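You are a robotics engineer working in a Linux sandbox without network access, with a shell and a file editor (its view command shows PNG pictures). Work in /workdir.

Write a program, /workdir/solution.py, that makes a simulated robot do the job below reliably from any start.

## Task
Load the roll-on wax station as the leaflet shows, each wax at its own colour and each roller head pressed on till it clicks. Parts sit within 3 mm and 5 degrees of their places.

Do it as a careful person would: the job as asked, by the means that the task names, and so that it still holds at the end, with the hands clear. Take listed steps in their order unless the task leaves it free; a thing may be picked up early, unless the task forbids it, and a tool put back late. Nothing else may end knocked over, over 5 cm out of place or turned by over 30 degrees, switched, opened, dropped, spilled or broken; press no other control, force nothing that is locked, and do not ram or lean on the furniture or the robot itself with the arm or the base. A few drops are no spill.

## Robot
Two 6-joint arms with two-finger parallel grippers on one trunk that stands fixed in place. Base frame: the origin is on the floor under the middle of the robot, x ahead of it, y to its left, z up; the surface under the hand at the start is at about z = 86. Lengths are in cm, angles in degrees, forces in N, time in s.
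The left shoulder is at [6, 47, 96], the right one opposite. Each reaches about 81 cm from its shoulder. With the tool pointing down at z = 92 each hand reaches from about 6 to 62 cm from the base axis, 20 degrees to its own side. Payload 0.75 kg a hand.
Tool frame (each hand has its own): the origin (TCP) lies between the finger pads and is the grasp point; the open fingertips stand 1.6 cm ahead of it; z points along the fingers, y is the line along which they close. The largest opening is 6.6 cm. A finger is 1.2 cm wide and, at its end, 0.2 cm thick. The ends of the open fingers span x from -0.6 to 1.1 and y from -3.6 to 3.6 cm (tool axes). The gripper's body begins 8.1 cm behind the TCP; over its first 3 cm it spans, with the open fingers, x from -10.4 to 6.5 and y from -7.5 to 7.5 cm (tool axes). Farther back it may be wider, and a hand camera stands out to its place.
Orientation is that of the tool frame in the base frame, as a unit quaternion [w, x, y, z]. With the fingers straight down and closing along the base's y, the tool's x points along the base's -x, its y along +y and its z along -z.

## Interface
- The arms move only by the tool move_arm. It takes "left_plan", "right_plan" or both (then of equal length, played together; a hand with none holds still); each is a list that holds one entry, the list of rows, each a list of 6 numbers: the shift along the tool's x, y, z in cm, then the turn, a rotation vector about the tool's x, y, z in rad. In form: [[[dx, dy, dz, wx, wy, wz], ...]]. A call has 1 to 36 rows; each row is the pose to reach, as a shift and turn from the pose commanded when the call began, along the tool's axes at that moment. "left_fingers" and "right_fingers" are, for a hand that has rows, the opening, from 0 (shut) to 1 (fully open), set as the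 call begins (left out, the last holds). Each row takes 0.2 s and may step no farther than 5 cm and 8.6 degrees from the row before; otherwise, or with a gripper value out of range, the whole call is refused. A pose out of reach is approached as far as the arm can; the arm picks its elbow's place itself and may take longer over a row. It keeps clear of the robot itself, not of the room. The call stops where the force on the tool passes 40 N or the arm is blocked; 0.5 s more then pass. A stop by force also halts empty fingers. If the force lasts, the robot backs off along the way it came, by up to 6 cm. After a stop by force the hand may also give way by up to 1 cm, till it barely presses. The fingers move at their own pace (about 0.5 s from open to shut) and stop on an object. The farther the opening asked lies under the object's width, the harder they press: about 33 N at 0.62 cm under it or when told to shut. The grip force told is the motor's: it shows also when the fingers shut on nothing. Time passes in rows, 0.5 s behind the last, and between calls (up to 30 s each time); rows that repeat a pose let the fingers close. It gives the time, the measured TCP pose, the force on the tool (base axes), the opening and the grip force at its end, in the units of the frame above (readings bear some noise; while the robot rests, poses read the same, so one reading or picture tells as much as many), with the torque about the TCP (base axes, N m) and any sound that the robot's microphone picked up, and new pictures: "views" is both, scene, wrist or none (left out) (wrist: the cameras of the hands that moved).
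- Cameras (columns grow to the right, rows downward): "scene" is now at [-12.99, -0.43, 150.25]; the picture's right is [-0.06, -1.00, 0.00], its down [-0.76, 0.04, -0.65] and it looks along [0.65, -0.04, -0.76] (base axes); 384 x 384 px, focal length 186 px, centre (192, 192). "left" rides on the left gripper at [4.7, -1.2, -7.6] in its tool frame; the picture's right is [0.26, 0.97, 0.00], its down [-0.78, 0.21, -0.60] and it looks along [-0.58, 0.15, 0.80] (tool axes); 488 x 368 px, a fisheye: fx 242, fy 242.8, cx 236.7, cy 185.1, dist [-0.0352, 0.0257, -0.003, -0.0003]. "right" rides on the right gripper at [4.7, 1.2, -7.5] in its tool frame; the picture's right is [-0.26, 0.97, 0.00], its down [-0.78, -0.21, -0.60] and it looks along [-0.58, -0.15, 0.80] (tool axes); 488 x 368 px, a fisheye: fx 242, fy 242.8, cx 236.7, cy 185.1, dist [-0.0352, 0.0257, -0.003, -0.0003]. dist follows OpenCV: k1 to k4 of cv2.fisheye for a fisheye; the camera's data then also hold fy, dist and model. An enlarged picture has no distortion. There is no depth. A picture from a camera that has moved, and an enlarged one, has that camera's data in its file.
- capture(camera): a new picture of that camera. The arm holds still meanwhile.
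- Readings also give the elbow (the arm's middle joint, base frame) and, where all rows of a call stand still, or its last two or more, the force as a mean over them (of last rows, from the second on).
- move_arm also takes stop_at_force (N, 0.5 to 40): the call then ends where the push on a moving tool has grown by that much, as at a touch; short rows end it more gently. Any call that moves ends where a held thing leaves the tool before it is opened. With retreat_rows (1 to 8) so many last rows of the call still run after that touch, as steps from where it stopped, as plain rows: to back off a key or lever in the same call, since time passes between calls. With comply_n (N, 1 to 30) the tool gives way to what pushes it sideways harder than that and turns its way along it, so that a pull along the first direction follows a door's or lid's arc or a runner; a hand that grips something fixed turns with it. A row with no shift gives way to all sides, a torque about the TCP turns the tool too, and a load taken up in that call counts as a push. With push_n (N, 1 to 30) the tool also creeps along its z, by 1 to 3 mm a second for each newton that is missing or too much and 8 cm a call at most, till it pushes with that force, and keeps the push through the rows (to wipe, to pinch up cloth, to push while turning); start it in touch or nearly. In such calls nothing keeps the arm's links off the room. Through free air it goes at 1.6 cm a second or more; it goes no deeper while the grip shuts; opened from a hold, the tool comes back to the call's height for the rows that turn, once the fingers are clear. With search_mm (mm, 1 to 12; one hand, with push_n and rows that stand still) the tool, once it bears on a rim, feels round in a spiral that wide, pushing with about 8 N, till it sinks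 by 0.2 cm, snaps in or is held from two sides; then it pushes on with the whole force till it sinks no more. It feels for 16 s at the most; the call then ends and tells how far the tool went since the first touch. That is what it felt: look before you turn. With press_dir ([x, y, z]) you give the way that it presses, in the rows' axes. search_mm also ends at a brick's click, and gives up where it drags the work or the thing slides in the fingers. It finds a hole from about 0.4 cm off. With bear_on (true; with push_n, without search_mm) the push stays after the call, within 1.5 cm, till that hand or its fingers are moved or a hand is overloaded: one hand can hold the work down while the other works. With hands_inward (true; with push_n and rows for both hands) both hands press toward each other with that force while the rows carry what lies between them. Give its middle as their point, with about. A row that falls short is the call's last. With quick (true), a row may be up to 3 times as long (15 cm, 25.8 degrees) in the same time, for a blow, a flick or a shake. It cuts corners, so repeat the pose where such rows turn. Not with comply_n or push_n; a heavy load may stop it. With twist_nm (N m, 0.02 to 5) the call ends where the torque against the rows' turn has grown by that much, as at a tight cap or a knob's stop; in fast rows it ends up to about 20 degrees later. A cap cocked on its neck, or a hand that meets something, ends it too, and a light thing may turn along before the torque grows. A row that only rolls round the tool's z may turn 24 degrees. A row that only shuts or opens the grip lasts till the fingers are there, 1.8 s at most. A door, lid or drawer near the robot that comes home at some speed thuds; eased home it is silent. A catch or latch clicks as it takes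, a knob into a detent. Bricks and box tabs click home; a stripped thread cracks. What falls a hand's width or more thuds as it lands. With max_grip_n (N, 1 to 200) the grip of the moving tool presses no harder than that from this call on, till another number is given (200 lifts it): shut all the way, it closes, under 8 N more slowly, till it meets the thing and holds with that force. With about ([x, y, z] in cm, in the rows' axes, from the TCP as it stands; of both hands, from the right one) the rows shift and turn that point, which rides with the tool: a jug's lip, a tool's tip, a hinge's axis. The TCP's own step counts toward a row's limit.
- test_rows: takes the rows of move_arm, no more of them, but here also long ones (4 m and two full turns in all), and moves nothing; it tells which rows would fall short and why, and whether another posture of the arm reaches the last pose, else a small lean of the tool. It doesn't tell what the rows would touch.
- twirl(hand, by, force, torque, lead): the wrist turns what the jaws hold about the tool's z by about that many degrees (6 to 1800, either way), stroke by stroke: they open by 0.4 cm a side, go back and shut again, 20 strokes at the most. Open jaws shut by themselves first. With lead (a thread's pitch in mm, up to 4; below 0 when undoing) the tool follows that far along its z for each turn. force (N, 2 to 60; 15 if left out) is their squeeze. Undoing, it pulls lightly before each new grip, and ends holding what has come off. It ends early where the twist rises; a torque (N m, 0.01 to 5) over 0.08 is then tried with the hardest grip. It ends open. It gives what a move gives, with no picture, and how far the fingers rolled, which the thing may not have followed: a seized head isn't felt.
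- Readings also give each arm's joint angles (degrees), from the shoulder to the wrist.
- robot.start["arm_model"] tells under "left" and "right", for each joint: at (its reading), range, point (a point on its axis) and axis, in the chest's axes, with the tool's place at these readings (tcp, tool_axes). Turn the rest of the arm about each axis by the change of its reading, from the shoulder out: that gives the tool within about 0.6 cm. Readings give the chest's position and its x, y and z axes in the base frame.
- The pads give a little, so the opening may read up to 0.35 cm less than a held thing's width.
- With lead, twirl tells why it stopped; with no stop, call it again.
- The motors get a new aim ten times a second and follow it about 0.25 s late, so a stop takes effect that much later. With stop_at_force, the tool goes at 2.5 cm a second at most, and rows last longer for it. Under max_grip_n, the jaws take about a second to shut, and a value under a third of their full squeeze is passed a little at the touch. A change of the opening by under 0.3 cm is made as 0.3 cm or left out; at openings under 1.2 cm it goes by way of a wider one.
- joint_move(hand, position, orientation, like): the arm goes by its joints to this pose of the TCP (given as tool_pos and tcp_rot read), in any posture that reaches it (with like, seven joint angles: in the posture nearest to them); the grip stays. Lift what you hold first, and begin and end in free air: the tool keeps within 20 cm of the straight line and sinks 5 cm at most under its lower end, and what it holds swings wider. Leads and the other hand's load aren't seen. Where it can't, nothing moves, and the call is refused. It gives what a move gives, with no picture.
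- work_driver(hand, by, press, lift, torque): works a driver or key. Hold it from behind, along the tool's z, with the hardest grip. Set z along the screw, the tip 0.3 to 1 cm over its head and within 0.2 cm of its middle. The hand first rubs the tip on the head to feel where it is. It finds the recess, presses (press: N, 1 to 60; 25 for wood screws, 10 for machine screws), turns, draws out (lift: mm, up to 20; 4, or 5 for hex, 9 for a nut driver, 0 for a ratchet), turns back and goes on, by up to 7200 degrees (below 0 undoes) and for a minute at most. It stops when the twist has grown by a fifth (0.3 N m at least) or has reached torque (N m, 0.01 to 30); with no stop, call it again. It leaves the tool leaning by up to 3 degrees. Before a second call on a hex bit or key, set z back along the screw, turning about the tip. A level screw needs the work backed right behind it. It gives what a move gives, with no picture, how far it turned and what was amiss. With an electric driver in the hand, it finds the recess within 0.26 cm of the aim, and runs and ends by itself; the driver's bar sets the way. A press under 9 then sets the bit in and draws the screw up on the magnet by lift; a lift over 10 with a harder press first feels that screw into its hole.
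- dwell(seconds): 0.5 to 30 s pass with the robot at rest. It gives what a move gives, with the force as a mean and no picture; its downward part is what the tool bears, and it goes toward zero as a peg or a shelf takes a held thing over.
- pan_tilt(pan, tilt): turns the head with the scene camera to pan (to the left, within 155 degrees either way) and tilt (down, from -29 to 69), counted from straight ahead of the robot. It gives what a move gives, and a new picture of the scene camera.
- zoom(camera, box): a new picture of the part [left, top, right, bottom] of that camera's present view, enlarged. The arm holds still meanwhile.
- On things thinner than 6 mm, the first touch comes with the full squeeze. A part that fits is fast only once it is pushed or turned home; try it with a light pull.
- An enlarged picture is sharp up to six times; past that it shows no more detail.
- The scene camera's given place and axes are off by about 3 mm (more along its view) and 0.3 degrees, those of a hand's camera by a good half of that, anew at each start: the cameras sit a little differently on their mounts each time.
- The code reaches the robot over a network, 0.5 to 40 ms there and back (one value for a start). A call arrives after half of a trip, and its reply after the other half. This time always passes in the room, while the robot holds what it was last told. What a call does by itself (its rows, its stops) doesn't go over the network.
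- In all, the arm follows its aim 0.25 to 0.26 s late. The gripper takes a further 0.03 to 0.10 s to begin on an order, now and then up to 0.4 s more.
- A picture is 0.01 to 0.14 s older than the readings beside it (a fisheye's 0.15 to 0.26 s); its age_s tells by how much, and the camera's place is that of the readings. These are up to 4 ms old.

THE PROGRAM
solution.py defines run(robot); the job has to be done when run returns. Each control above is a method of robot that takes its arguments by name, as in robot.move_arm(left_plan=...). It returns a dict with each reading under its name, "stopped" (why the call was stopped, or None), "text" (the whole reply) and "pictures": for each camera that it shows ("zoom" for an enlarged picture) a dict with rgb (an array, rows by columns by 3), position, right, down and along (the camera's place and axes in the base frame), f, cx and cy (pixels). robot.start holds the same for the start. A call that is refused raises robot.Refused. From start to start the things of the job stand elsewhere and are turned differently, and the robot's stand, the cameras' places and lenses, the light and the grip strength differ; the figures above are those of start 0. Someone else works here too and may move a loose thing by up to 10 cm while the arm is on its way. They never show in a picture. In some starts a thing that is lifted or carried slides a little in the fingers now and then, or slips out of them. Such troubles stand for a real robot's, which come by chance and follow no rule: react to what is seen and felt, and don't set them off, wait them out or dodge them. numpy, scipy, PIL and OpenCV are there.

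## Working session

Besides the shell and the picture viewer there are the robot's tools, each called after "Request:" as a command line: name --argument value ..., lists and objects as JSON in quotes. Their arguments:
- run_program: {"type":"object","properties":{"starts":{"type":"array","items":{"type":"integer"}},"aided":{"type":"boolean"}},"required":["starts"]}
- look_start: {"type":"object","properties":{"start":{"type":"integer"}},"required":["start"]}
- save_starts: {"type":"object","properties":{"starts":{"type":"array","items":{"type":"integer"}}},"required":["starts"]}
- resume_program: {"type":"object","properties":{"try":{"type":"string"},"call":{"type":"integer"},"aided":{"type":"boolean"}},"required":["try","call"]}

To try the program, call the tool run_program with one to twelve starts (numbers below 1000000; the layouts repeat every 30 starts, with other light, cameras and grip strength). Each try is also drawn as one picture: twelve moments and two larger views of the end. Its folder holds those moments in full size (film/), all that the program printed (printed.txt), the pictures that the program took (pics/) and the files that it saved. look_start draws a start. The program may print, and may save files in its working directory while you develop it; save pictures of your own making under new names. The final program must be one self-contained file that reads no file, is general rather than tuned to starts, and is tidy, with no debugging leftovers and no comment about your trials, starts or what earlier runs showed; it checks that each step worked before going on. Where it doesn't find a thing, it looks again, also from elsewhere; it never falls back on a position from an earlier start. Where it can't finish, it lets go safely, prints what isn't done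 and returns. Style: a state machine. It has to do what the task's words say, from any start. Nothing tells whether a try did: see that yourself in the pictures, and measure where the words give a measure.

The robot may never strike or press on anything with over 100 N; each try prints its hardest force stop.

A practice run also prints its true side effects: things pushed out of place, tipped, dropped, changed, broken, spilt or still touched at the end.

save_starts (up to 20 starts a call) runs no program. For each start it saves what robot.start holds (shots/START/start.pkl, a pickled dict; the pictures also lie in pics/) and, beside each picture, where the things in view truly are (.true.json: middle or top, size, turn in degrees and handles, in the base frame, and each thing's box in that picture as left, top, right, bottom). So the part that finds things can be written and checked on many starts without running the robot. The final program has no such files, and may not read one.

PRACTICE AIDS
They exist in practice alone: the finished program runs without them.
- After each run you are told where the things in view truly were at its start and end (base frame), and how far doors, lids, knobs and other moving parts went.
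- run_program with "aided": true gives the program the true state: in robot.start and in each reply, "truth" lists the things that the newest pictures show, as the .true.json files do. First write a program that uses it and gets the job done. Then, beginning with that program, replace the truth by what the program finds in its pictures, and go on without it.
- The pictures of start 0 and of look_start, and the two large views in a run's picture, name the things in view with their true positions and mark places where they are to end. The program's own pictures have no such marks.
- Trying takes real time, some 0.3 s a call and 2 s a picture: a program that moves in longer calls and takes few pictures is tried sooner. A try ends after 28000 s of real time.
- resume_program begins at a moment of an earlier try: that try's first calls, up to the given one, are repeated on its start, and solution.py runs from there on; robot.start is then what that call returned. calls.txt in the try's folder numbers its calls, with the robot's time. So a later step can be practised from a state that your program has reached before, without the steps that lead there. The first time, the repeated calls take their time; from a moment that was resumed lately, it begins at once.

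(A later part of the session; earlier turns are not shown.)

Request:
run_program --starts '[138,139,150,151,152,153,154,155,156,157,158,159]'

```text
start 138: the program ran to its end; ended at 1144 s after 831 calls; force stops 0; side effects: none; picture: runs/025_start138/film.png
truly, at the start (base frame, cm): wax heater dock middle [42.7, 29.9, 87.7], turned -95.0 degrees; cartridge heater middle [45.3, 3.1, 91.3], turned -91.0 degrees; honey wax refill middle [38.5, -16.3, 92.0], turned -91.0 degrees; dust cover middle [32.6, -26.0, 87.7], turned -91.0 degrees; cartridge heater middle [45.1, -6.7, 91.3], turned -91.0 degrees; rose wax refill middle [35.5, 6.7, 92.0], turned 13.0 degrees; dust cover middle [38.8, -26.2, 87.7], turned -91.0 degrees; cartridge heater middle [45.0, -16.5, 91.3], turned -91.0 degrees; azulene wax refill middle [37.5, -8.4, 92.0], turned 169.0 degrees; dust cover middle [45.0, -26.3, 87.7], turned -91.0 degrees; yellow roller head middle [32.1, -14.7, 87.5], turned -42.0 degrees; pink roller head middle [32.9, -20.5, 87.5], turned -2.0 degrees; blue roller head middle [32.2, -3.3, 87.5], turned 85.0 degrees; waxing parts tray middle [39.0, -11.5, 86.4], turned -91.0 degrees; practice pad middle [59.5, 10.0, 87.1], turned -90.0 degrees; palettes drawer middle [45.4, -1.0, 74.2], slid to 0.0 (shut 0.0, open 30.8)
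truly, at the end (base frame, cm): wax heater dock middle [42.7, 29.9, 87.7], turned -95.0 degrees; cartridge heater middle [43.0, 21.8, 92.3], turned -95.0 degrees; honey wax refill middle [44.3, 37.8, 94.6], turned 85.0 degrees; dust cover middle [43.0, 21.9, 101.1], turned -94.0 degrees; cartridge heater middle [43.7, 29.8, 92.3], turned -95.0 degrees; rose wax refill middle [43.7, 29.8, 94.6], turned -95.0 degrees; dust cover middle [43.6, 29.8, 101.2], turned -94.0 degrees; cartridge heater middle [44.4, 37.8, 92.3], turned 85.0 degrees; azulene wax refill middle [43.0, 21.9, 94.6], turned -95.0 degrees; dust cover middle [44.3, 37.9, 101.1], turned 84.0 degrees; yellow roller head middle [44.3, 37.8, 100.8], turned -96.0 degrees; pink roller head middle [43.7, 29.8, 100.8], turned 86.0 degrees; blue roller head middle [43.0, 21.9, 100.8], turned 85.0 degrees; wax station leaflet middle [37.8, 70.7, 99.3], turned -94.0 degrees; waxing parts tray middle [39.1, -11.4, 86.4], turned -91.0 degrees
truly, parts that move: palettes drawer slides from 0 (shut) to 308 (open) mm: 0 at the start, 0 to 0 on the way, 0 at the end; bench scale tare button slides from 0 (shut) to 2 (open) mm: -0 at the start, -0 to -0 on the way, -0 at the end; sachets drawer slides from 0 (shut) to 308 (open) mm: 0 at the start, 0 to 0 on the way, 0 at the end; lash cases drawer slides from 0 (shut) to 308 (open) mm: 0 at the start, 0 to 0 on the way, 0 at the end; ampoules drawer slides from 0 (shut) to 308 (open) mm: 0 at the start, 0 to 0 on the way, 0 at the end
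PICK: something has been moved
The wax station is loaded.
real 1984 s, moves 23, troubles 1

start 139: the program ran to its end; ended at 759 s after 559 calls; force stops 0; side effects: none; picture: runs/025_start139/film.png
truly, at the start (base frame, cm): wax heater dock middle [32.6, 37.2, 87.7], turned 91.0 degrees; cartridge heater middle [40.7, 11.6, 91.3], turned -96.0 degrees; honey wax refill middle [31.3, -5.8, 92.0], turned -67.0 degrees; dust cover middle [26.0, -16.1, 87.7], turned -91.0 degrees; cartridge heater middle [38.7, 3.1, 91.3], turned -91.0 degrees; rose wax refill middle [32.4, 13.1, 92.0], turned -91.0 degrees; dust cover middle [32.2, -16.3, 87.7], turned -91.0 degrees; cartridge heater middle [38.4, -6.7, 91.3], turned -91.0 degrees; azulene wax refill middle [31.2, 3.2, 92.0], turned -166.0 degrees; dust cover middle [38.4, -16.5, 87.7], turned -91.0 degrees; yellow roller head middle [26.1, 3.5, 87.8], turned -91.0 degrees; pink roller head middle [25.1, -8.9, 87.5], turned -173.0 degrees; blue roller head middle [28.0, 11.2, 87.5], turned 130.0 degrees; waxing parts tray middle [32.6, -1.6, 86.4], turned -91.0 degrees; practice pad middle [54.5, -6.0, 87.1], turned -90.0 degrees; facial sponge middle [52.0, -25.0, 87.2]
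truly, at the end (base frame, cm): wax heater dock middle [32.6, 37.2, 87.7], turned 91.0 degrees; cartridge heater middle [31.8, 29.1, 92.3], turned -89.0 degrees; honey wax refill middle [31.8, 29.0, 94.6], turned -89.0 degrees; dust cover middle [31.8, 29.0, 101.1], turned -89.0 degrees; cartridge heater middle [31.6, 37.1, 92.3], turned -89.0 degrees; rose wax refill middle [31.6, 37.0, 94.6], turned -89.0 degrees; dust cover middle [31.6, 37.0, 101.2], turned -88.0 degrees; cartridge heater middle [31.5, 45.2, 92.3], turned 90.0 degrees; azulene wax refill middle [31.4, 45.2, 94.6], turned -90.0 degrees; dust cover middle [31.5, 45.2, 101.2], turned 89.0 degrees; yellow roller head middle [31.8, 29.0, 100.8], turned -90.0 degrees; pink roller head middle [31.6, 37.0, 100.8], turned 91.0 degrees; blue roller head middle [31.4, 45.2, 100.8], turned -90.0 degrees; open clay mask tub middle [53.0, 37.0, 87.5], turned -90.0 degrees; facial sponge middle [52.0, -25.0, 87.2]; facial sponge middle [55.0, -34.0, 87.2]
truly, parts that move: palettes drawer slides from 0 (shut) to 308 (open) mm: 0 at the start, 0 to 0 on the way, 0 at the end; sachets drawer slides from 0 (shut) to 308 (open) mm: 0 at the start, 0 to 0 on the way, 0 at the end; bench scale tare button slides from 0 (shut) to 2 (open) mm: -0 at the start, -0 to -0 on the way, -0 at the end; lash cases drawer slides from 0 (shut) to 308 (open) mm: 0 at the start, 0 to 0 on the way, 0 at the end
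The wax station is loaded.
real 1491 s, moves 15, troubles 0

start 150: the program ran to its end; ended at 1260 s after 937 calls; force stops 0; side effects: none; picture: runs/025_start150/film.png
truly, at the start (base frame, cm): wax heater dock middle [42.2, 14.7, 87.7], turned -88.0 degrees; cartridge heater middle [48.4, -6.8, 91.3], turned -90.0 degrees; honey wax refill middle [36.0, -27.0, 92.0], turned 43.0 degrees; dust cover middle [36.2, -38.5, 87.7], turned 42.0 degrees; cartridge heater middle [48.4, -16.6, 91.3], turned -90.0 degrees; rose wax refill middle [42.1, -3.2, 92.0], turned 22.0 degrees; dust cover middle [42.5, -36.2, 87.7], turned -90.0 degrees; cartridge heater middle [48.5, -26.4, 91.3], turned -90.0 degrees; azulene wax refill middle [41.9, -16.6, 92.0], turned -90.0 degrees; dust cover middle [48.7, -36.2, 87.7], turned -90.0 degrees; yellow roller head middle [36.2, -14.3, 87.5], turned 47.0 degrees; pink roller head middle [37.2, -21.2, 87.5], turned 30.0 degrees; blue roller head middle [35.8, -6.8, 87.8], turned -90.0 degrees; waxing parts tray middle [42.4, -21.5, 86.4], turned -90.0 degrees; facial sponge middle [62.0, -45.0, 87.2]; practice pad middle [64.5, -26.0, 87.1], turned -90.0 degrees
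truly, at the end (base frame, cm): wax heater dock middle [42.2, 14.7, 87.7], turned -88.0 degrees; cartridge heater middle [43.5, 6.7, 92.3], turned -88.0 degrees; honey wax refill middle [42.9, 22.7, 94.6], turned 93.0 degrees; dust cover middle [43.0, 22.7, 101.1], turned -88.0 degrees; cartridge heater middle [43.2, 14.7, 92.3], turned -87.0 degrees; rose wax refill middle [43.2, 14.6, 94.6], turned 93.0 degrees; dust cover middle [43.2, 14.7, 101.1], turned 93.0 degrees; cartridge heater middle [42.9, 22.7, 92.3], turned 93.0 degrees; azulene wax refill middle [43.6, 6.7, 94.6], turned -87.0 degrees; dust cover middle [43.6, 6.6, 101.2], turned -87.0 degrees; yellow roller head middle [42.9, 22.7, 100.8], turned -87.0 degrees; pink roller head middle [43.2, 14.6, 100.8], turned 92.0 degrees; blue roller head middle [43.6, 6.7, 100.8], turned -87.0 degrees; wax station leaflet middle [43.5, 57.0, 99.3], turned -84.0 degrees; waxing parts tray middle [42.5, -21.5, 86.4], turned -90.0 degrees
truly, parts that move: palettes drawer slides from 0 (shut) to 308 (open) mm: 0 at the start, 0 to 0 on the way, 0 at the end; sachets drawer slides from 0 (shut) to 308 (open) mm: 0 at the start, 0 to 0 on the way, 0 at the end; bench scale tare button slides from 0 (shut) to 2 (open) mm: -0 at the start, -0 to -0 on the way, -0 at the end; lash cases drawer slides from 0 (shut) to 308 (open) mm: 0 at the start, 0 to 0 on the way, 0 at the end; ampoules drawer slides from 0 (shut) to 308 (open) mm: 0 at the start, 0 to 0 on the way, 0 at the end
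The wax station is loaded.
real 2119 s, moves 23, troubles 0

start 151: the program ran to its end; ended at 1123 s after 812 calls; force stops 0; side effects: none; picture: runs/025_start151/film.png
truly, at the start (base frame, cm): wax heater dock middle [42.1, 28.5, 87.7], turned -100.0 degrees; cartridge heater middle [46.0, 8.4, 91.3], turned -115.0 degrees; honey wax refill middle [39.0, -12.5, 92.0], turned -92.0 degrees; dust cover middle [33.0, -22.0, 87.7], turned -92.0 degrees; cartridge heater middle [45.9, -2.9, 91.3], turned -92.0 degrees; rose wax refill middle [39.7, 7.1, 92.0], turned -92.0 degrees; dust cover middle [39.2, -19.5, 87.7], turned 168.0 degrees; cartridge heater middle [45.5, -12.7, 91.3], turned -92.0 degrees; azulene wax refill middle [39.2, -5.0, 92.0], turned -141.0 degrees; dust cover middle [43.1, -24.7, 87.7], turned -7.0 degrees; yellow roller head middle [33.3, -2.4, 87.8], turned -92.0 degrees; pink roller head middle [32.9, -12.2, 87.8], turned -92.0 degrees; blue roller head middle [33.6, 7.4, 87.8], turned -92.0 degrees; waxing parts tray middle [39.7, -7.6, 86.4], turned -92.0 degrees; practice pad middle [59.5, -11.0, 87.1], turned -90.0 degrees; palettes drawer middle [45.4, -1.0, 74.2], slid to 0.0 (shut 0.0, open 30.8)
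truly, at the end (base frame, cm): wax heater dock middle [42.1, 28.5, 87.7], turned -101.0 degrees; cartridge heater middle [41.6, 20.4, 92.3], turned -101.0 degrees; honey wax refill middle [44.6, 36.2, 94.6], turned 79.0 degrees; dust cover middle [43.0, 28.2, 101.1], turned -100.0 degrees; cartridge heater middle [43.1, 28.2, 92.3], turned -100.0 degrees; rose wax refill middle [43.0, 28.2, 94.6], turned -100.0 degrees; dust cover middle [41.6, 20.4, 101.1], turned -101.0 degrees; cartridge heater middle [44.6, 36.2, 92.3], turned 79.0 degrees; azulene wax refill middle [41.5, 20.4, 94.6], turned -101.0 degrees; dust cover middle [44.7, 36.2, 101.2], turned -102.0 degrees; yellow roller head middle [44.6, 36.2, 100.8], turned 78.0 degrees; pink roller head middle [43.0, 28.2, 100.8], turned -100.0 degrees; blue roller head middle [41.5, 20.4, 100.8], turned -101.0 degrees; wax station leaflet middle [38.7, 72.7, 99.3], turned -92.0 degrees
truly, parts that move: palettes drawer slides from 0 (shut) to 308 (open) mm: 0 at the start, 0 to 0 on the way, 0 at the end; bench scale tare button slides from 0 (shut) to 2 (open) mm: -0 at the start, -0 to -0 on the way, -0 at the end; sachets drawer slides from 0 (shut) to 308 (open) mm: 0 at the start, 0 to 0 on the way, 0 at the end; ampoules drawer slides from 0 (shut) to 308 (open) mm: 0 at the start, 0 to 0 on the way, 0 at the end
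SET_DOWN: the right arm stopped: stopped in row 6 (right hand): the held thing left the tool; the commanded pose is now the measured one
SET_DOWN: the right arm stopped: stopped in row 7 (right hand): the held thing left the tool; the commanded pose is now the measured one
PICK: missed the honey head
The wax station is loaded.
real 2012 s, moves 23, troubles 3

start 152: the program ran to its end; ended at 1132 s after 835 calls; force stops 0; side effects: none; picture: runs/025_start152/film.png
truly, at the start (base frame, cm): wax heater dock middle [46.5, 26.3, 87.7], turned -85.0 degrees; cartridge heater middle [48.8, 3.0, 91.3], turned -87.0 degrees; honey wax refill middle [43.5, -16.9, 92.0], turned -87.0 degrees; dust cover middle [38.1, -29.7, 87.7], turned -16.0 degrees; cartridge heater middle [49.4, -6.7, 91.3], turned -87.0 degrees; rose wax refill middle [42.3, 2.6, 92.0], turned -87.0 degrees; dust cover middle [44.6, -26.7, 87.7], turned -87.0 degrees; cartridge heater middle [50.0, -16.5, 91.3], turned -87.0 degrees; azulene wax refill middle [42.9, -7.1, 92.0], turned -87.0 degrees; dust cover middle [50.8, -26.3, 87.7], turned -87.0 degrees; yellow roller head middle [36.8, -7.5, 87.8], turned -87.0 degrees; pink roller head middle [37.6, -15.8, 87.5], turned 86.0 degrees; blue roller head middle [37.3, 5.3, 87.5], turned 26.0 degrees; waxing parts tray middle [43.7, -12.0, 86.4], turned -87.0 degrees; practice pad middle [64.5, 5.0, 87.1], turned -90.0 degrees; wiping cloth middle [65.7, -61.8, 86.3], its own corners [[74.6, -71.1, 86.3], [75.1, -53.4, 86.5], [57.4, -52.7, 86.3], [56.8, -70.4, 86.4]], 100% lying open
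truly, at the end (base frame, cm): wax heater dock middle [46.5, 26.3, 87.7], turned -85.0 degrees; cartridge heater middle [48.3, 18.3, 92.3], turned -85.0 degrees; honey wax refill middle [46.8, 34.4, 94.6], turned 94.0 degrees; dust cover middle [46.8, 34.4, 101.2], turned -85.0 degrees; cartridge heater middle [47.5, 26.3, 92.3], turned -85.0 degrees; rose wax refill middle [47.5, 26.3, 94.6], turned -85.0 degrees; dust cover middle [47.6, 26.2, 101.1], turned -84.0 degrees; cartridge heater middle [46.8, 34.3, 92.3], turned 95.0 degrees; azulene wax refill middle [48.3, 18.3, 94.6], turned -85.0 degrees; dust cover middle [48.3, 18.3, 101.1], turned -85.0 degrees; yellow roller head middle [46.8, 34.4, 100.8], turned 95.0 degrees; pink roller head middle [47.5, 26.3, 100.8], turned 96.0 degrees; blue roller head middle [48.3, 18.3, 100.8], turned 95.0 degrees; wax station leaflet middle [45.0, 65.5, 99.3], turned -87.0 degrees
truly, parts that move: palettes drawer slides from 0 (shut) to 308 (open) mm: 0 at the start, 0 to 0 on the way, 0 at the end; bench scale tare button slides from 0 (shut) to 2 (open) mm: -0 at the start, -0 to -0 on the way, -0 at the end; sachets drawer slides from 0 (shut) to 308 (open) mm: 0 at the start, 0 to 0 on the way, 0 at the end; lash cases drawer slides from 0 (shut) to 308 (open) mm: 0 at the start, 0 to 0 on the way, 0 at the end; ampoules drawer slides from 0 (shut) to 308 (open) mm: 0 at the start, 0 to 0 on the way, 0 at the end
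PICK: something has been moved
The wax station is loaded.
real 1995 s, moves 22, troubles 1

start 153: the program ran to its end; ended at 1081 s after 757 calls; force stops 0; side effects: none; picture: runs/025_start153/film.png
truly, at the start (base frame, cm): wax heater dock middle [37.3, 30.7, 87.7], turned -96.0 degrees; cartridge heater middle [43.8, 9.3, 91.3], turned -87.0 degrees; honey wax refill middle [38.5, -8.5, 92.0], turned -90.0 degrees; dust cover middle [34.2, -22.1, 87.7], turned -73.0 degrees; cartridge heater middle [44.4, -0.5, 91.3], turned -87.0 degrees; rose wax refill middle [37.0, 4.5, 92.0], turned -5.0 degrees; dust cover middle [39.5, -20.4, 87.7], turned -87.0 degrees; cartridge heater middle [44.9, -10.3, 91.3], turned -87.0 degrees; azulene wax refill middle [37.9, -0.9, 92.0], turned -87.0 degrees; dust cover middle [45.7, -20.1, 87.7], turned -87.0 degrees; yellow roller head middle [30.9, -3.3, 87.5], turned 102.0 degrees; pink roller head middle [33.1, -13.2, 87.5], turned -143.0 degrees; blue roller head middle [31.2, 8.6, 87.8], turned -87.0 degrees; waxing parts tray middle [38.7, -5.7, 86.4], turned -87.0 degrees; practice pad middle [59.5, 10.0, 87.1], turned -90.0 degrees; palettes drawer middle [45.4, -1.0, 74.2], slid to 0.0 (shut 0.0, open 30.8)
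truly, at the end (base frame, cm): wax heater dock middle [37.3, 30.7, 87.7], turned -96.0 degrees; cartridge heater middle [37.4, 22.6, 92.3], turned -96.0 degrees; honey wax refill middle [39.1, 38.5, 94.6], turned 83.0 degrees; dust cover middle [39.2, 38.6, 101.1], turned 82.0 degrees; cartridge heater middle [38.2, 30.5, 92.3], turned -96.0 degrees; rose wax refill middle [38.2, 30.5, 94.6], turned -96.0 degrees; dust cover middle [38.1, 30.5, 101.1], turned -96.0 degrees; cartridge heater middle [39.2, 38.5, 92.3], turned 83.0 degrees; azulene wax refill middle [37.4, 22.5, 94.6], turned -97.0 degrees; dust cover middle [37.4, 22.5, 101.2], turned -96.0 degrees; yellow roller head middle [39.1, 38.5, 100.8], turned -98.0 degrees; pink roller head middle [38.2, 30.5, 100.8], turned 84.0 degrees; blue roller head middle [37.4, 22.5, 100.8], turned -97.0 degrees; wax station leaflet middle [37.6, 68.8, 99.3], turned -87.0 degrees
truly, parts that move: palettes drawer slides from 0 (shut) to 308 (open) mm: 0 at the start, 0 to 0 on the way, 0 at the end; sachets drawer slides from 0 (shut) to 308 (open) mm: 0 at the start, 0 to 0 on the way, 0 at the end; bench scale tare button slides from 0 (shut) to 2 (open) mm: -0 at the start, -0 to -0 on the way, -0 at the end; lash cases drawer slides from 0 (shut) to 308 (open) mm: 0 at the start, 0 to 0 on the way, 0 at the end
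PICK: something has been moved
The wax station is loaded.
real 1970 s, moves 21, troubles 1

start 154: the program ran to its end; ended at 1056 s after 780 calls; force stops 0; side effects: none; picture: runs/025_start154/film.png
truly, at the start (base frame, cm): wax heater dock middle [32.0, 24.7, 87.7], turned 89.0 degrees; cartridge heater middle [39.0, 1.0, 91.3], turned -91.0 degrees; honey wax refill middle [32.2, -18.4, 92.0], turned -91.0 degrees; dust cover middle [26.3, -28.1, 87.7], turned -91.0 degrees; cartridge heater middle [38.9, -7.3, 91.3], turned 150.0 degrees; rose wax refill middle [32.5, 1.2, 92.0], turned -91.0 degrees; dust cover middle [32.5, -28.2, 87.7], turned -91.0 degrees; cartridge heater middle [38.7, -18.5, 91.3], turned -91.0 degrees; azulene wax refill middle [32.4, -8.6, 92.0], turned -91.0 degrees; dust cover middle [38.7, -28.4, 87.7], turned -91.0 degrees; yellow roller head middle [26.3, -6.3, 87.5], turned 175.0 degrees; pink roller head middle [27.1, -16.2, 87.5], turned 171.0 degrees; blue roller head middle [26.1, 3.3, 87.5], turned 41.0 degrees; waxing parts tray middle [32.8, -13.5, 86.4], turned -91.0 degrees; practice pad middle [54.5, -16.0, 87.1], turned -90.0 degrees; practice pad middle [54.5, 5.0, 87.1], turned -90.0 degrees
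truly, at the end (base frame, cm): wax heater dock middle [32.0, 24.7, 87.7], turned 89.0 degrees; cartridge heater middle [30.8, 16.8, 92.3], turned -91.0 degrees; honey wax refill middle [30.8, 16.8, 94.6], turned -91.0 degrees; dust cover middle [30.8, 16.8, 101.2], turned -91.0 degrees; cartridge heater middle [31.0, 24.7, 92.3], turned 89.0 degrees; rose wax refill middle [31.1, 24.6, 94.6], turned -91.0 degrees; dust cover middle [31.1, 24.6, 101.1], turned -91.0 degrees; cartridge heater middle [31.1, 32.8, 92.3], turned 89.0 degrees; azulene wax refill middle [31.2, 32.8, 94.6], turned 89.0 degrees; dust cover middle [31.2, 32.9, 101.1], turned 89.0 degrees; yellow roller head middle [30.8, 16.8, 100.8], turned -91.0 degrees; pink roller head middle [31.1, 24.6, 100.8], turned 89.0 degrees; blue roller head middle [31.2, 32.8, 100.8], turned -92.0 degrees; wax station leaflet middle [34.7, 61.3, 99.3], turned -97.0 degrees; waxing parts tray middle [32.9, -13.4, 86.4], turned -91.0 degrees; facial sponge middle [52.0, -35.0, 87.2]
truly, parts that move: palettes drawer slides from 0 (shut) to 308 (open) mm: 0 at the start, 0 to 0 on the way, 0 at the end; sachets drawer slides from 0 (shut) to 308 (open) mm: 0 at the start, 0 to 0 on the way, 0 at the end; bench scale tare button slides from 0 (shut) to 2 (open) mm: -0 at the start, -0 to -0 on the way, -0 at the end; lash cases drawer slides from 0 (shut) to 308 (open) mm: 0 at the start, 0 to 0 on the way, 0 at the end; ampoules drawer slides from 0 (shut) to 308 (open) mm: 0 at the start, 0 to 0 on the way, 0 at the end
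The wax station is loaded.
real 1918 s, moves 21, troubles 0

start 155: the program ran to its end; ended at 1660 s after 1018 calls; force stops 2, the hardest at 40 N; side effects: none; picture: runs/025_start155/film.png
truly, at the start (base frame, cm): wax heater dock middle [32.9, 20.7, 87.7], turned -108.0 degrees; cartridge heater middle [38.8, -5.1, 91.3], turned -91.0 degrees; honey wax refill middle [31.8, -24.6, 92.0], turned -91.0 degrees; dust cover middle [25.9, -34.2, 87.7], turned -91.0 degrees; cartridge heater middle [38.5, -14.9, 91.3], turned -91.0 degrees; rose wax refill middle [32.6, -3.2, 92.0], turned 76.0 degrees; dust cover middle [32.1, -34.4, 87.7], turned -91.0 degrees; cartridge heater middle [38.3, -24.7, 91.3], turned -91.0 degrees; azulene wax refill middle [32.0, -14.8, 92.0], turned -91.0 degrees; dust cover middle [38.3, -34.5, 87.7], turned -91.0 degrees; yellow roller head middle [26.3, -17.4, 87.5], turned 54.0 degrees; pink roller head middle [25.7, -24.4, 87.8], turned -91.0 degrees; blue roller head middle [26.7, -1.6, 87.5], turned 165.0 degrees; facial sponge middle [52.0, -40.0, 87.2]; facial sponge middle [55.0, -49.0, 87.2]; high frequency wand power switch middle [66.8, -36.0, 93.5], turned to -10.0 degrees (shut -10.0, open 10.0)
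truly, at the end (base frame, cm): wax heater dock middle [32.9, 20.7, 87.7], turned -108.0 degrees; cartridge heater middle [31.3, 12.7, 92.3], turned -108.0 degrees; honey wax refill middle [36.4, 28.0, 94.6], turned 71.0 degrees; dust cover middle [31.0, -12.1, 87.7], turned -61.0 degrees; cartridge heater middle [33.8, 20.3, 92.3], turned -108.0 degrees; rose wax refill middle [33.8, 20.3, 94.6], turned 72.0 degrees; dust cover middle [31.4, 12.7, 101.1], turned -108.0 degrees; cartridge heater middle [36.3, 28.0, 92.3], turned 71.0 degrees; azulene wax refill middle [31.4, 12.7, 94.6], turned -109.0 degrees; dust cover middle [33.8, 20.3, 101.2], turned -108.0 degrees; yellow roller head middle [36.4, 28.0, 100.8], turned -110.0 degrees; pink roller head middle [33.8, 20.3, 100.8], turned -109.0 degrees; blue roller head middle [31.4, 12.7, 100.8], turned 72.0 degrees; wax station leaflet middle [34.6, 59.8, 99.3], turned -95.0 degrees; waxing parts tray middle [32.4, -19.7, 86.4], turned -91.0 degrees; facial sponge middle [52.0, -40.0, 87.2]
truly, parts that move: high frequency wand power switch turns from -10 (shut) to 10 (open) degrees: -10 at the start, -10 to -10 on the way, -10 at the end; palettes drawer slides from 0 (shut) to 308 (open) mm: 0 at the start, 0 to 0 on the way, 0 at the end; sachets drawer slides from 0 (shut) to 308 (open) mm: 0 at the start, 0 to 0 on the way, 0 at the end; bench scale tare button slides from 0 (shut) to 2 (open) mm: -0 at the start, -0 to -0 on the way, -0 at the end; ampoules drawer slides from 0 (shut) to 308 (open) mm: 0 at the start, 0 to 0 on the way, 0 at the end
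SET_DOWN: the right arm stopped: stopped in row 8 (right hand): the held thing left the tool; the commanded pose is now the measured one
PICK: the cover lies otherwise than it seemed
ENTER: the left arm stopped: stopped in row 5 (left hand): the force on the tool passed its limit at 40 N (the readings are from after the stop); the commanded pose is now the measured one
PICK: the cover lies otherwise than it seemed
ENTER: the left arm stopped: stopped in row 4 (left hand): the force on the tool passed its limit at 40 N (the readings are from after the stop); the commanded pose is now the measured one
PICK: something has been moved
Not done: honey cover
real 3240 s, moves 27, troubles 6

start 156: the program ran to its end; ended at 1085 s after 776 calls; force stops 0; side effects: none; picture: runs/025_start156/film.png
truly, at the start (base frame, cm): wax heater dock middle [41.8, 34.5, 87.7], turned -75.0 degrees; cartridge heater middle [45.9, 8.9, 91.3], turned -93.0 degrees; honey wax refill middle [38.7, -13.2, 92.0], turned -57.0 degrees; dust cover middle [32.0, -19.7, 87.7], turned -93.0 degrees; cartridge heater middle [45.3, -0.9, 91.3], turned -93.0 degrees; rose wax refill middle [39.3, 7.9, 92.0], turned 177.0 degrees; dust cover middle [38.2, -20.1, 87.7], turned -93.0 degrees; cartridge heater middle [44.7, -10.6, 91.3], turned -93.0 degrees; azulene wax refill middle [38.6, -2.1, 92.0], turned -55.0 degrees; dust cover middle [43.8, -21.9, 87.7], turned -90.0 degrees; yellow roller head middle [31.3, -2.7, 87.6], turned -61.0 degrees; pink roller head middle [32.5, -12.8, 87.5], turned 64.0 degrees; blue roller head middle [33.3, 9.6, 87.8], turned -93.0 degrees; waxing parts tray middle [39.0, -5.4, 86.4], turned -93.0 degrees; practice pad middle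 [59.5, -6.0, 87.1], turned -90.0 degrees; facial sponge middle [57.0, -25.0, 87.2]
truly, at the end (base frame, cm): wax heater dock middle [41.8, 34.5, 87.7], turned -75.0 degrees; cartridge heater middle [44.9, 27.0, 92.3], turned -75.0 degrees; honey wax refill middle [40.7, 42.6, 94.6], turned 105.0 degrees; dust cover middle [44.9, 27.0, 101.1], turned -74.0 degrees; cartridge heater middle [42.8, 34.7, 92.3], turned -75.0 degrees; rose wax refill middle [42.8, 34.7, 94.6], turned 105.0 degrees; dust cover middle [42.8, 34.7, 101.1], turned -74.0 degrees; cartridge heater middle [40.7, 42.5, 92.3], turned 105.0 degrees; azulene wax refill middle [44.9, 26.9, 94.6], turned -75.0 degrees; dust cover middle [40.7, 42.5, 101.1], turned 105.0 degrees; yellow roller head middle [40.7, 42.6, 100.8], turned -76.0 degrees; pink roller head middle [42.8, 34.7, 100.8], turned 106.0 degrees; blue roller head middle [44.9, 26.9, 100.8], turned -74.0 degrees
truly, parts that move: palettes drawer slides from 0 (shut) to 308 (open) mm: 0 at the start, 0 to 0 on the way, 0 at the end; bench scale tare button slides from 0 (shut) to 2 (open) mm: -0 at the start, -0 to -0 on the way, -0 at the end; sachets drawer slides from 0 (shut) to 308 (open) mm: 0 at the start, 0 to 0 on the way, 0 at the end; ampoules drawer slides from 0 (shut) to 308 (open) mm: 0 at the start, 0 to 0 on the way, 0 at the end
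PICK: something has been moved
The wax station is loaded.
real 2000 s, moves 21, troubles 1

start 157: the program ran to its end; ended at 1293 s after 985 calls; force stops 0; side effects: none; picture: runs/025_start157/film.png
truly, at the start (base frame, cm): wax heater dock middle [45.8, 19.5, 87.7], turned -80.0 degrees; cartridge heater middle [51.2, -2.4, 91.3], turned -91.0 degrees; honey wax refill middle [44.4, -21.8, 92.0], turned -91.0 degrees; dust cover middle [38.5, -31.5, 87.7], turned -91.0 degrees; cartridge heater middle [51.1, -12.2, 91.3], turned -91.0 degrees; rose wax refill middle [43.5, -6.4, 92.0], turned 14.0 degrees; dust cover middle [44.7, -31.7, 87.7], turned -91.0 degrees; cartridge heater middle [50.9, -22.0, 91.3], turned -91.0 degrees; azulene wax refill middle [44.6, -12.0, 92.0], turned -91.0 degrees; dust cover middle [50.9, -31.8, 87.7], turned -91.0 degrees; yellow roller head middle [38.5, -11.9, 87.8], turned -91.0 degrees; pink roller head middle [38.3, -21.7, 87.8], turned -91.0 degrees; blue roller head middle [43.7, -1.3, 87.5], turned 166.0 degrees; waxing parts tray middle [45.0, -17.0, 86.4], turned -91.0 degrees; practice pad middle [64.5, 0.0, 87.1], turned -90.0 degrees; palettes drawer middle [50.4, -11.0, 74.2], slid to 0.0 (shut 0.0, open 30.8)
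truly, at the end (base frame, cm): wax heater dock middle [45.8, 19.5, 87.7], turned -80.0 degrees; cartridge heater middle [45.4, 27.5, 92.3], turned 100.0 degrees; honey wax refill middle [45.4, 27.5, 94.6], turned -80.0 degrees; dust cover middle [48.2, 11.8, 101.1], turned -80.0 degrees; cartridge heater middle [48.2, 11.8, 92.3], turned -80.0 degrees; rose wax refill middle [46.9, 19.6, 94.6], turned -80.0 degrees; dust cover middle [46.9, 19.6, 101.1], turned -79.0 degrees; cartridge heater middle [46.9, 19.6, 92.3], turned -80.0 degrees; azulene wax refill middle [48.2, 11.8, 94.6], turned -79.0 degrees; dust cover middle [45.5, 27.4, 101.1], turned 101.0 degrees; yellow roller head middle [45.4, 27.5, 100.8], turned -80.0 degrees; pink roller head middle [46.9, 19.6, 100.8], turned -79.0 degrees; blue roller head middle [48.2, 11.8, 100.8], turned 100.0 degrees; wax station leaflet middle [46.6, 55.8, 99.3], turned -89.0 degrees; waxing parts tray middle [45.0, -17.0, 86.4], turned -91.0 degrees
truly, parts that move: palettes drawer slides from 0 (shut) to 308 (open) mm: 0 at the start, 0 to 0 on the way, 0 at the end; bench scale tare button slides from 0 (shut) to 2 (open) mm: -0 at the start, -0 to -0 on the way, -0 at the end; sachets drawer slides from 0 (shut) to 308 (open) mm: 0 at the start, 0 to 0 on the way, 0 at the end
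PICK: something has been moved
The wax station is loaded.
real 2215 s, moves 26, troubles 1

start 158: the program ran to its end; ended at 821 s after 588 calls; force stops 0; side effects: none; picture: runs/025_start158/film.png
truly, at the start (base frame, cm): wax heater dock middle [33.8, 35.2, 87.7], turned 108.0 degrees; cartridge heater middle [39.6, 10.6, 91.3], turned -93.0 degrees; honey wax refill middle [33.3, -11.2, 92.0], turned -67.0 degrees; dust cover middle [26.0, -18.2, 87.7], turned -93.0 degrees; cartridge heater middle [39.1, 0.8, 91.3], turned -93.0 degrees; rose wax refill middle [33.1, 10.9, 92.0], turned -93.0 degrees; dust cover middle [32.2, -18.5, 87.7], turned -93.0 degrees; cartridge heater middle [38.6, -9.0, 91.3], turned -93.0 degrees; azulene wax refill middle [32.6, 1.1, 92.0], turned -93.0 degrees; dust cover middle [40.0, -21.3, 87.7], turned 76.0 degrees; yellow roller head middle [25.4, 0.5, 87.6], turned -137.0 degrees; pink roller head middle [26.1, -8.4, 87.8], turned -93.0 degrees; blue roller head middle [27.0, 11.2, 87.8], turned -93.0 degrees; waxing parts tray middle [32.9, -3.8, 86.4], turned -93.0 degrees; practice pad middle [54.5, 15.0, 87.1], turned -90.0 degrees; practice pad middle [54.5, -6.0, 87.1], turned -90.0 degrees
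truly, at the end (base frame, cm): wax heater dock middle [33.8, 35.2, 87.7], turned 108.0 degrees; cartridge heater middle [35.3, 27.3, 92.3], turned -72.0 degrees; honey wax refill middle [35.3, 27.4, 94.6], turned -72.0 degrees; dust cover middle [35.4, 27.3, 101.1], turned -71.0 degrees; cartridge heater middle [32.8, 34.8, 92.3], turned -72.0 degrees; rose wax refill middle [32.9, 34.8, 94.6], turned -72.0 degrees; dust cover middle [32.9, 34.8, 101.1], turned -72.0 degrees; cartridge heater middle [30.4, 42.5, 92.3], turned 108.0 degrees; azulene wax refill middle [30.4, 42.5, 94.6], turned 108.0 degrees; dust cover middle [30.4, 42.5, 101.1], turned -72.0 degrees; yellow roller head middle [35.3, 27.4, 100.8], turned 109.0 degrees; pink roller head middle [32.9, 34.8, 100.8], turned -72.0 degrees; blue roller head middle [30.4, 42.5, 100.8], turned -72.0 degrees; open clay mask tub middle [53.0, 37.0, 87.5], turned -90.0 degrees; wax station leaflet middle [33.9, 73.6, 99.3], turned -84.0 degrees; facial sponge middle [52.0, -25.0, 87.2]
truly, parts that move: palettes drawer slides from 0 (shut) to 308 (open) mm: 0 at the start, 0 to 0 on the way, 0 at the end; bench scale tare button slides from 0 (shut) to 2 (open) mm: -0 at the start, -0 to -0 on the way, -0 at the end; sachets drawer slides from 0 (shut) to 308 (open) mm: 0 at the start, 0 to 0 on the way, 0 at the end; lash cases drawer slides from 0 (shut) to 308 (open) mm: 0 at the start, 0 to 0 on the way, 0 at the end; ampoules drawer slides from 0 (shut) to 308 (open) mm: 0 at the start, 0 to 0 on the way, 0 at the end
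PICK: something has been moved
The wax station is loaded.
real 1614 s, moves 15, troubles 1

start 159: the program ran to its end; ended at 1167 s after 832 calls; force stops 0; side effects: none; picture: runs/025_start159/film.png
truly, at the start (base frame, cm): wax heater dock middle [35.8, 24.7, 87.7], turned -99.0 degrees; cartridge heater middle [40.2, 0.3, 91.3], turned -89.0 degrees; honey wax refill middle [34.0, -19.4, 92.0], turned -89.0 degrees; dust cover middle [28.5, -29.3, 87.7], turned -89.0 degrees; cartridge heater middle [38.7, -9.4, 91.3], turned -76.0 degrees; rose wax refill middle [35.0, 0.8, 92.0], turned -117.0 degrees; dust cover middle [34.8, -31.2, 87.7], turned 146.0 degrees; cartridge heater middle [40.5, -19.3, 91.3], turned -89.0 degrees; azulene wax refill middle [33.9, -9.7, 92.0], turned -89.0 degrees; dust cover middle [40.9, -29.1, 87.7], turned -89.0 degrees; yellow roller head middle [28.8, -12.2, 87.5], turned -36.0 degrees; pink roller head middle [28.4, -18.7, 87.5], turned 100.0 degrees; blue roller head middle [27.6, 0.0, 87.8], turned -89.0 degrees; waxing parts tray middle [34.4, -14.5, 86.4], turned -89.0 degrees; facial sponge middle [52.0, -35.0, 87.2]; practice pad middle [54.5, -16.0, 87.1], turned -90.0 degrees
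truly, at the end (base frame, cm): wax heater dock middle [35.8, 24.7, 87.7], turned -99.0 degrees; cartridge heater middle [35.5, 16.6, 92.3], turned -99.0 degrees; honey wax refill middle [38.1, 32.4, 94.6], turned 81.0 degrees; dust cover middle [36.8, 24.4, 101.1], turned 81.0 degrees; cartridge heater middle [36.8, 24.5, 92.3], turned -99.0 degrees; rose wax refill middle [36.8, 24.5, 94.6], turned -99.0 degrees; dust cover middle [38.1, 32.4, 101.1], turned 80.0 degrees; cartridge heater middle [38.1, 32.4, 92.3], turned 81.0 degrees; azulene wax refill middle [35.4, 16.6, 94.6], turned -99.0 degrees; dust cover middle [35.4, 16.5, 101.1], turned -99.0 degrees; yellow roller head middle [38.1, 32.4, 100.8], turned -100.0 degrees; pink roller head middle [36.8, 24.5, 100.8], turned 81.0 degrees; blue roller head middle [35.4, 16.6, 100.8], turned -99.0 degrees; wax station leaflet middle [32.6, 66.3, 99.3], turned -90.0 degrees; waxing parts tray middle [34.5, -14.5, 86.4], turned -89.0 degrees; facial sponge middle [52.0, -35.0, 87.2]
truly, parts that move: palettes drawer slides from 0 (shut) to 308 (open) mm: 0 at the start, 0 to 0 on the way, 0 at the end; bench scale tare button slides from 0 (shut) to 2 (open) mm: -0 at the start, -0 to -0 on the way, -0 at the end; sachets drawer slides from 0 (shut) to 308 (open) mm: 0 at the start, 0 to 0 on the way, 0 at the end; lash cases drawer slides from 0 (shut) to 308 (open) mm: 0 at the start, 0 to 0 on the way, 0 at the end; ampoules drawer slides from 0 (shut) to 308 (open) mm: 0 at the start, 0 to 0 on the way, 0 at the end
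SET_DOWN: the right arm stopped: stopped in row 6 (right hand): the held thing left the tool; the commanded pose is now the measured one
The wax station is loaded.
real 2072 s, moves 23, troubles 1
```

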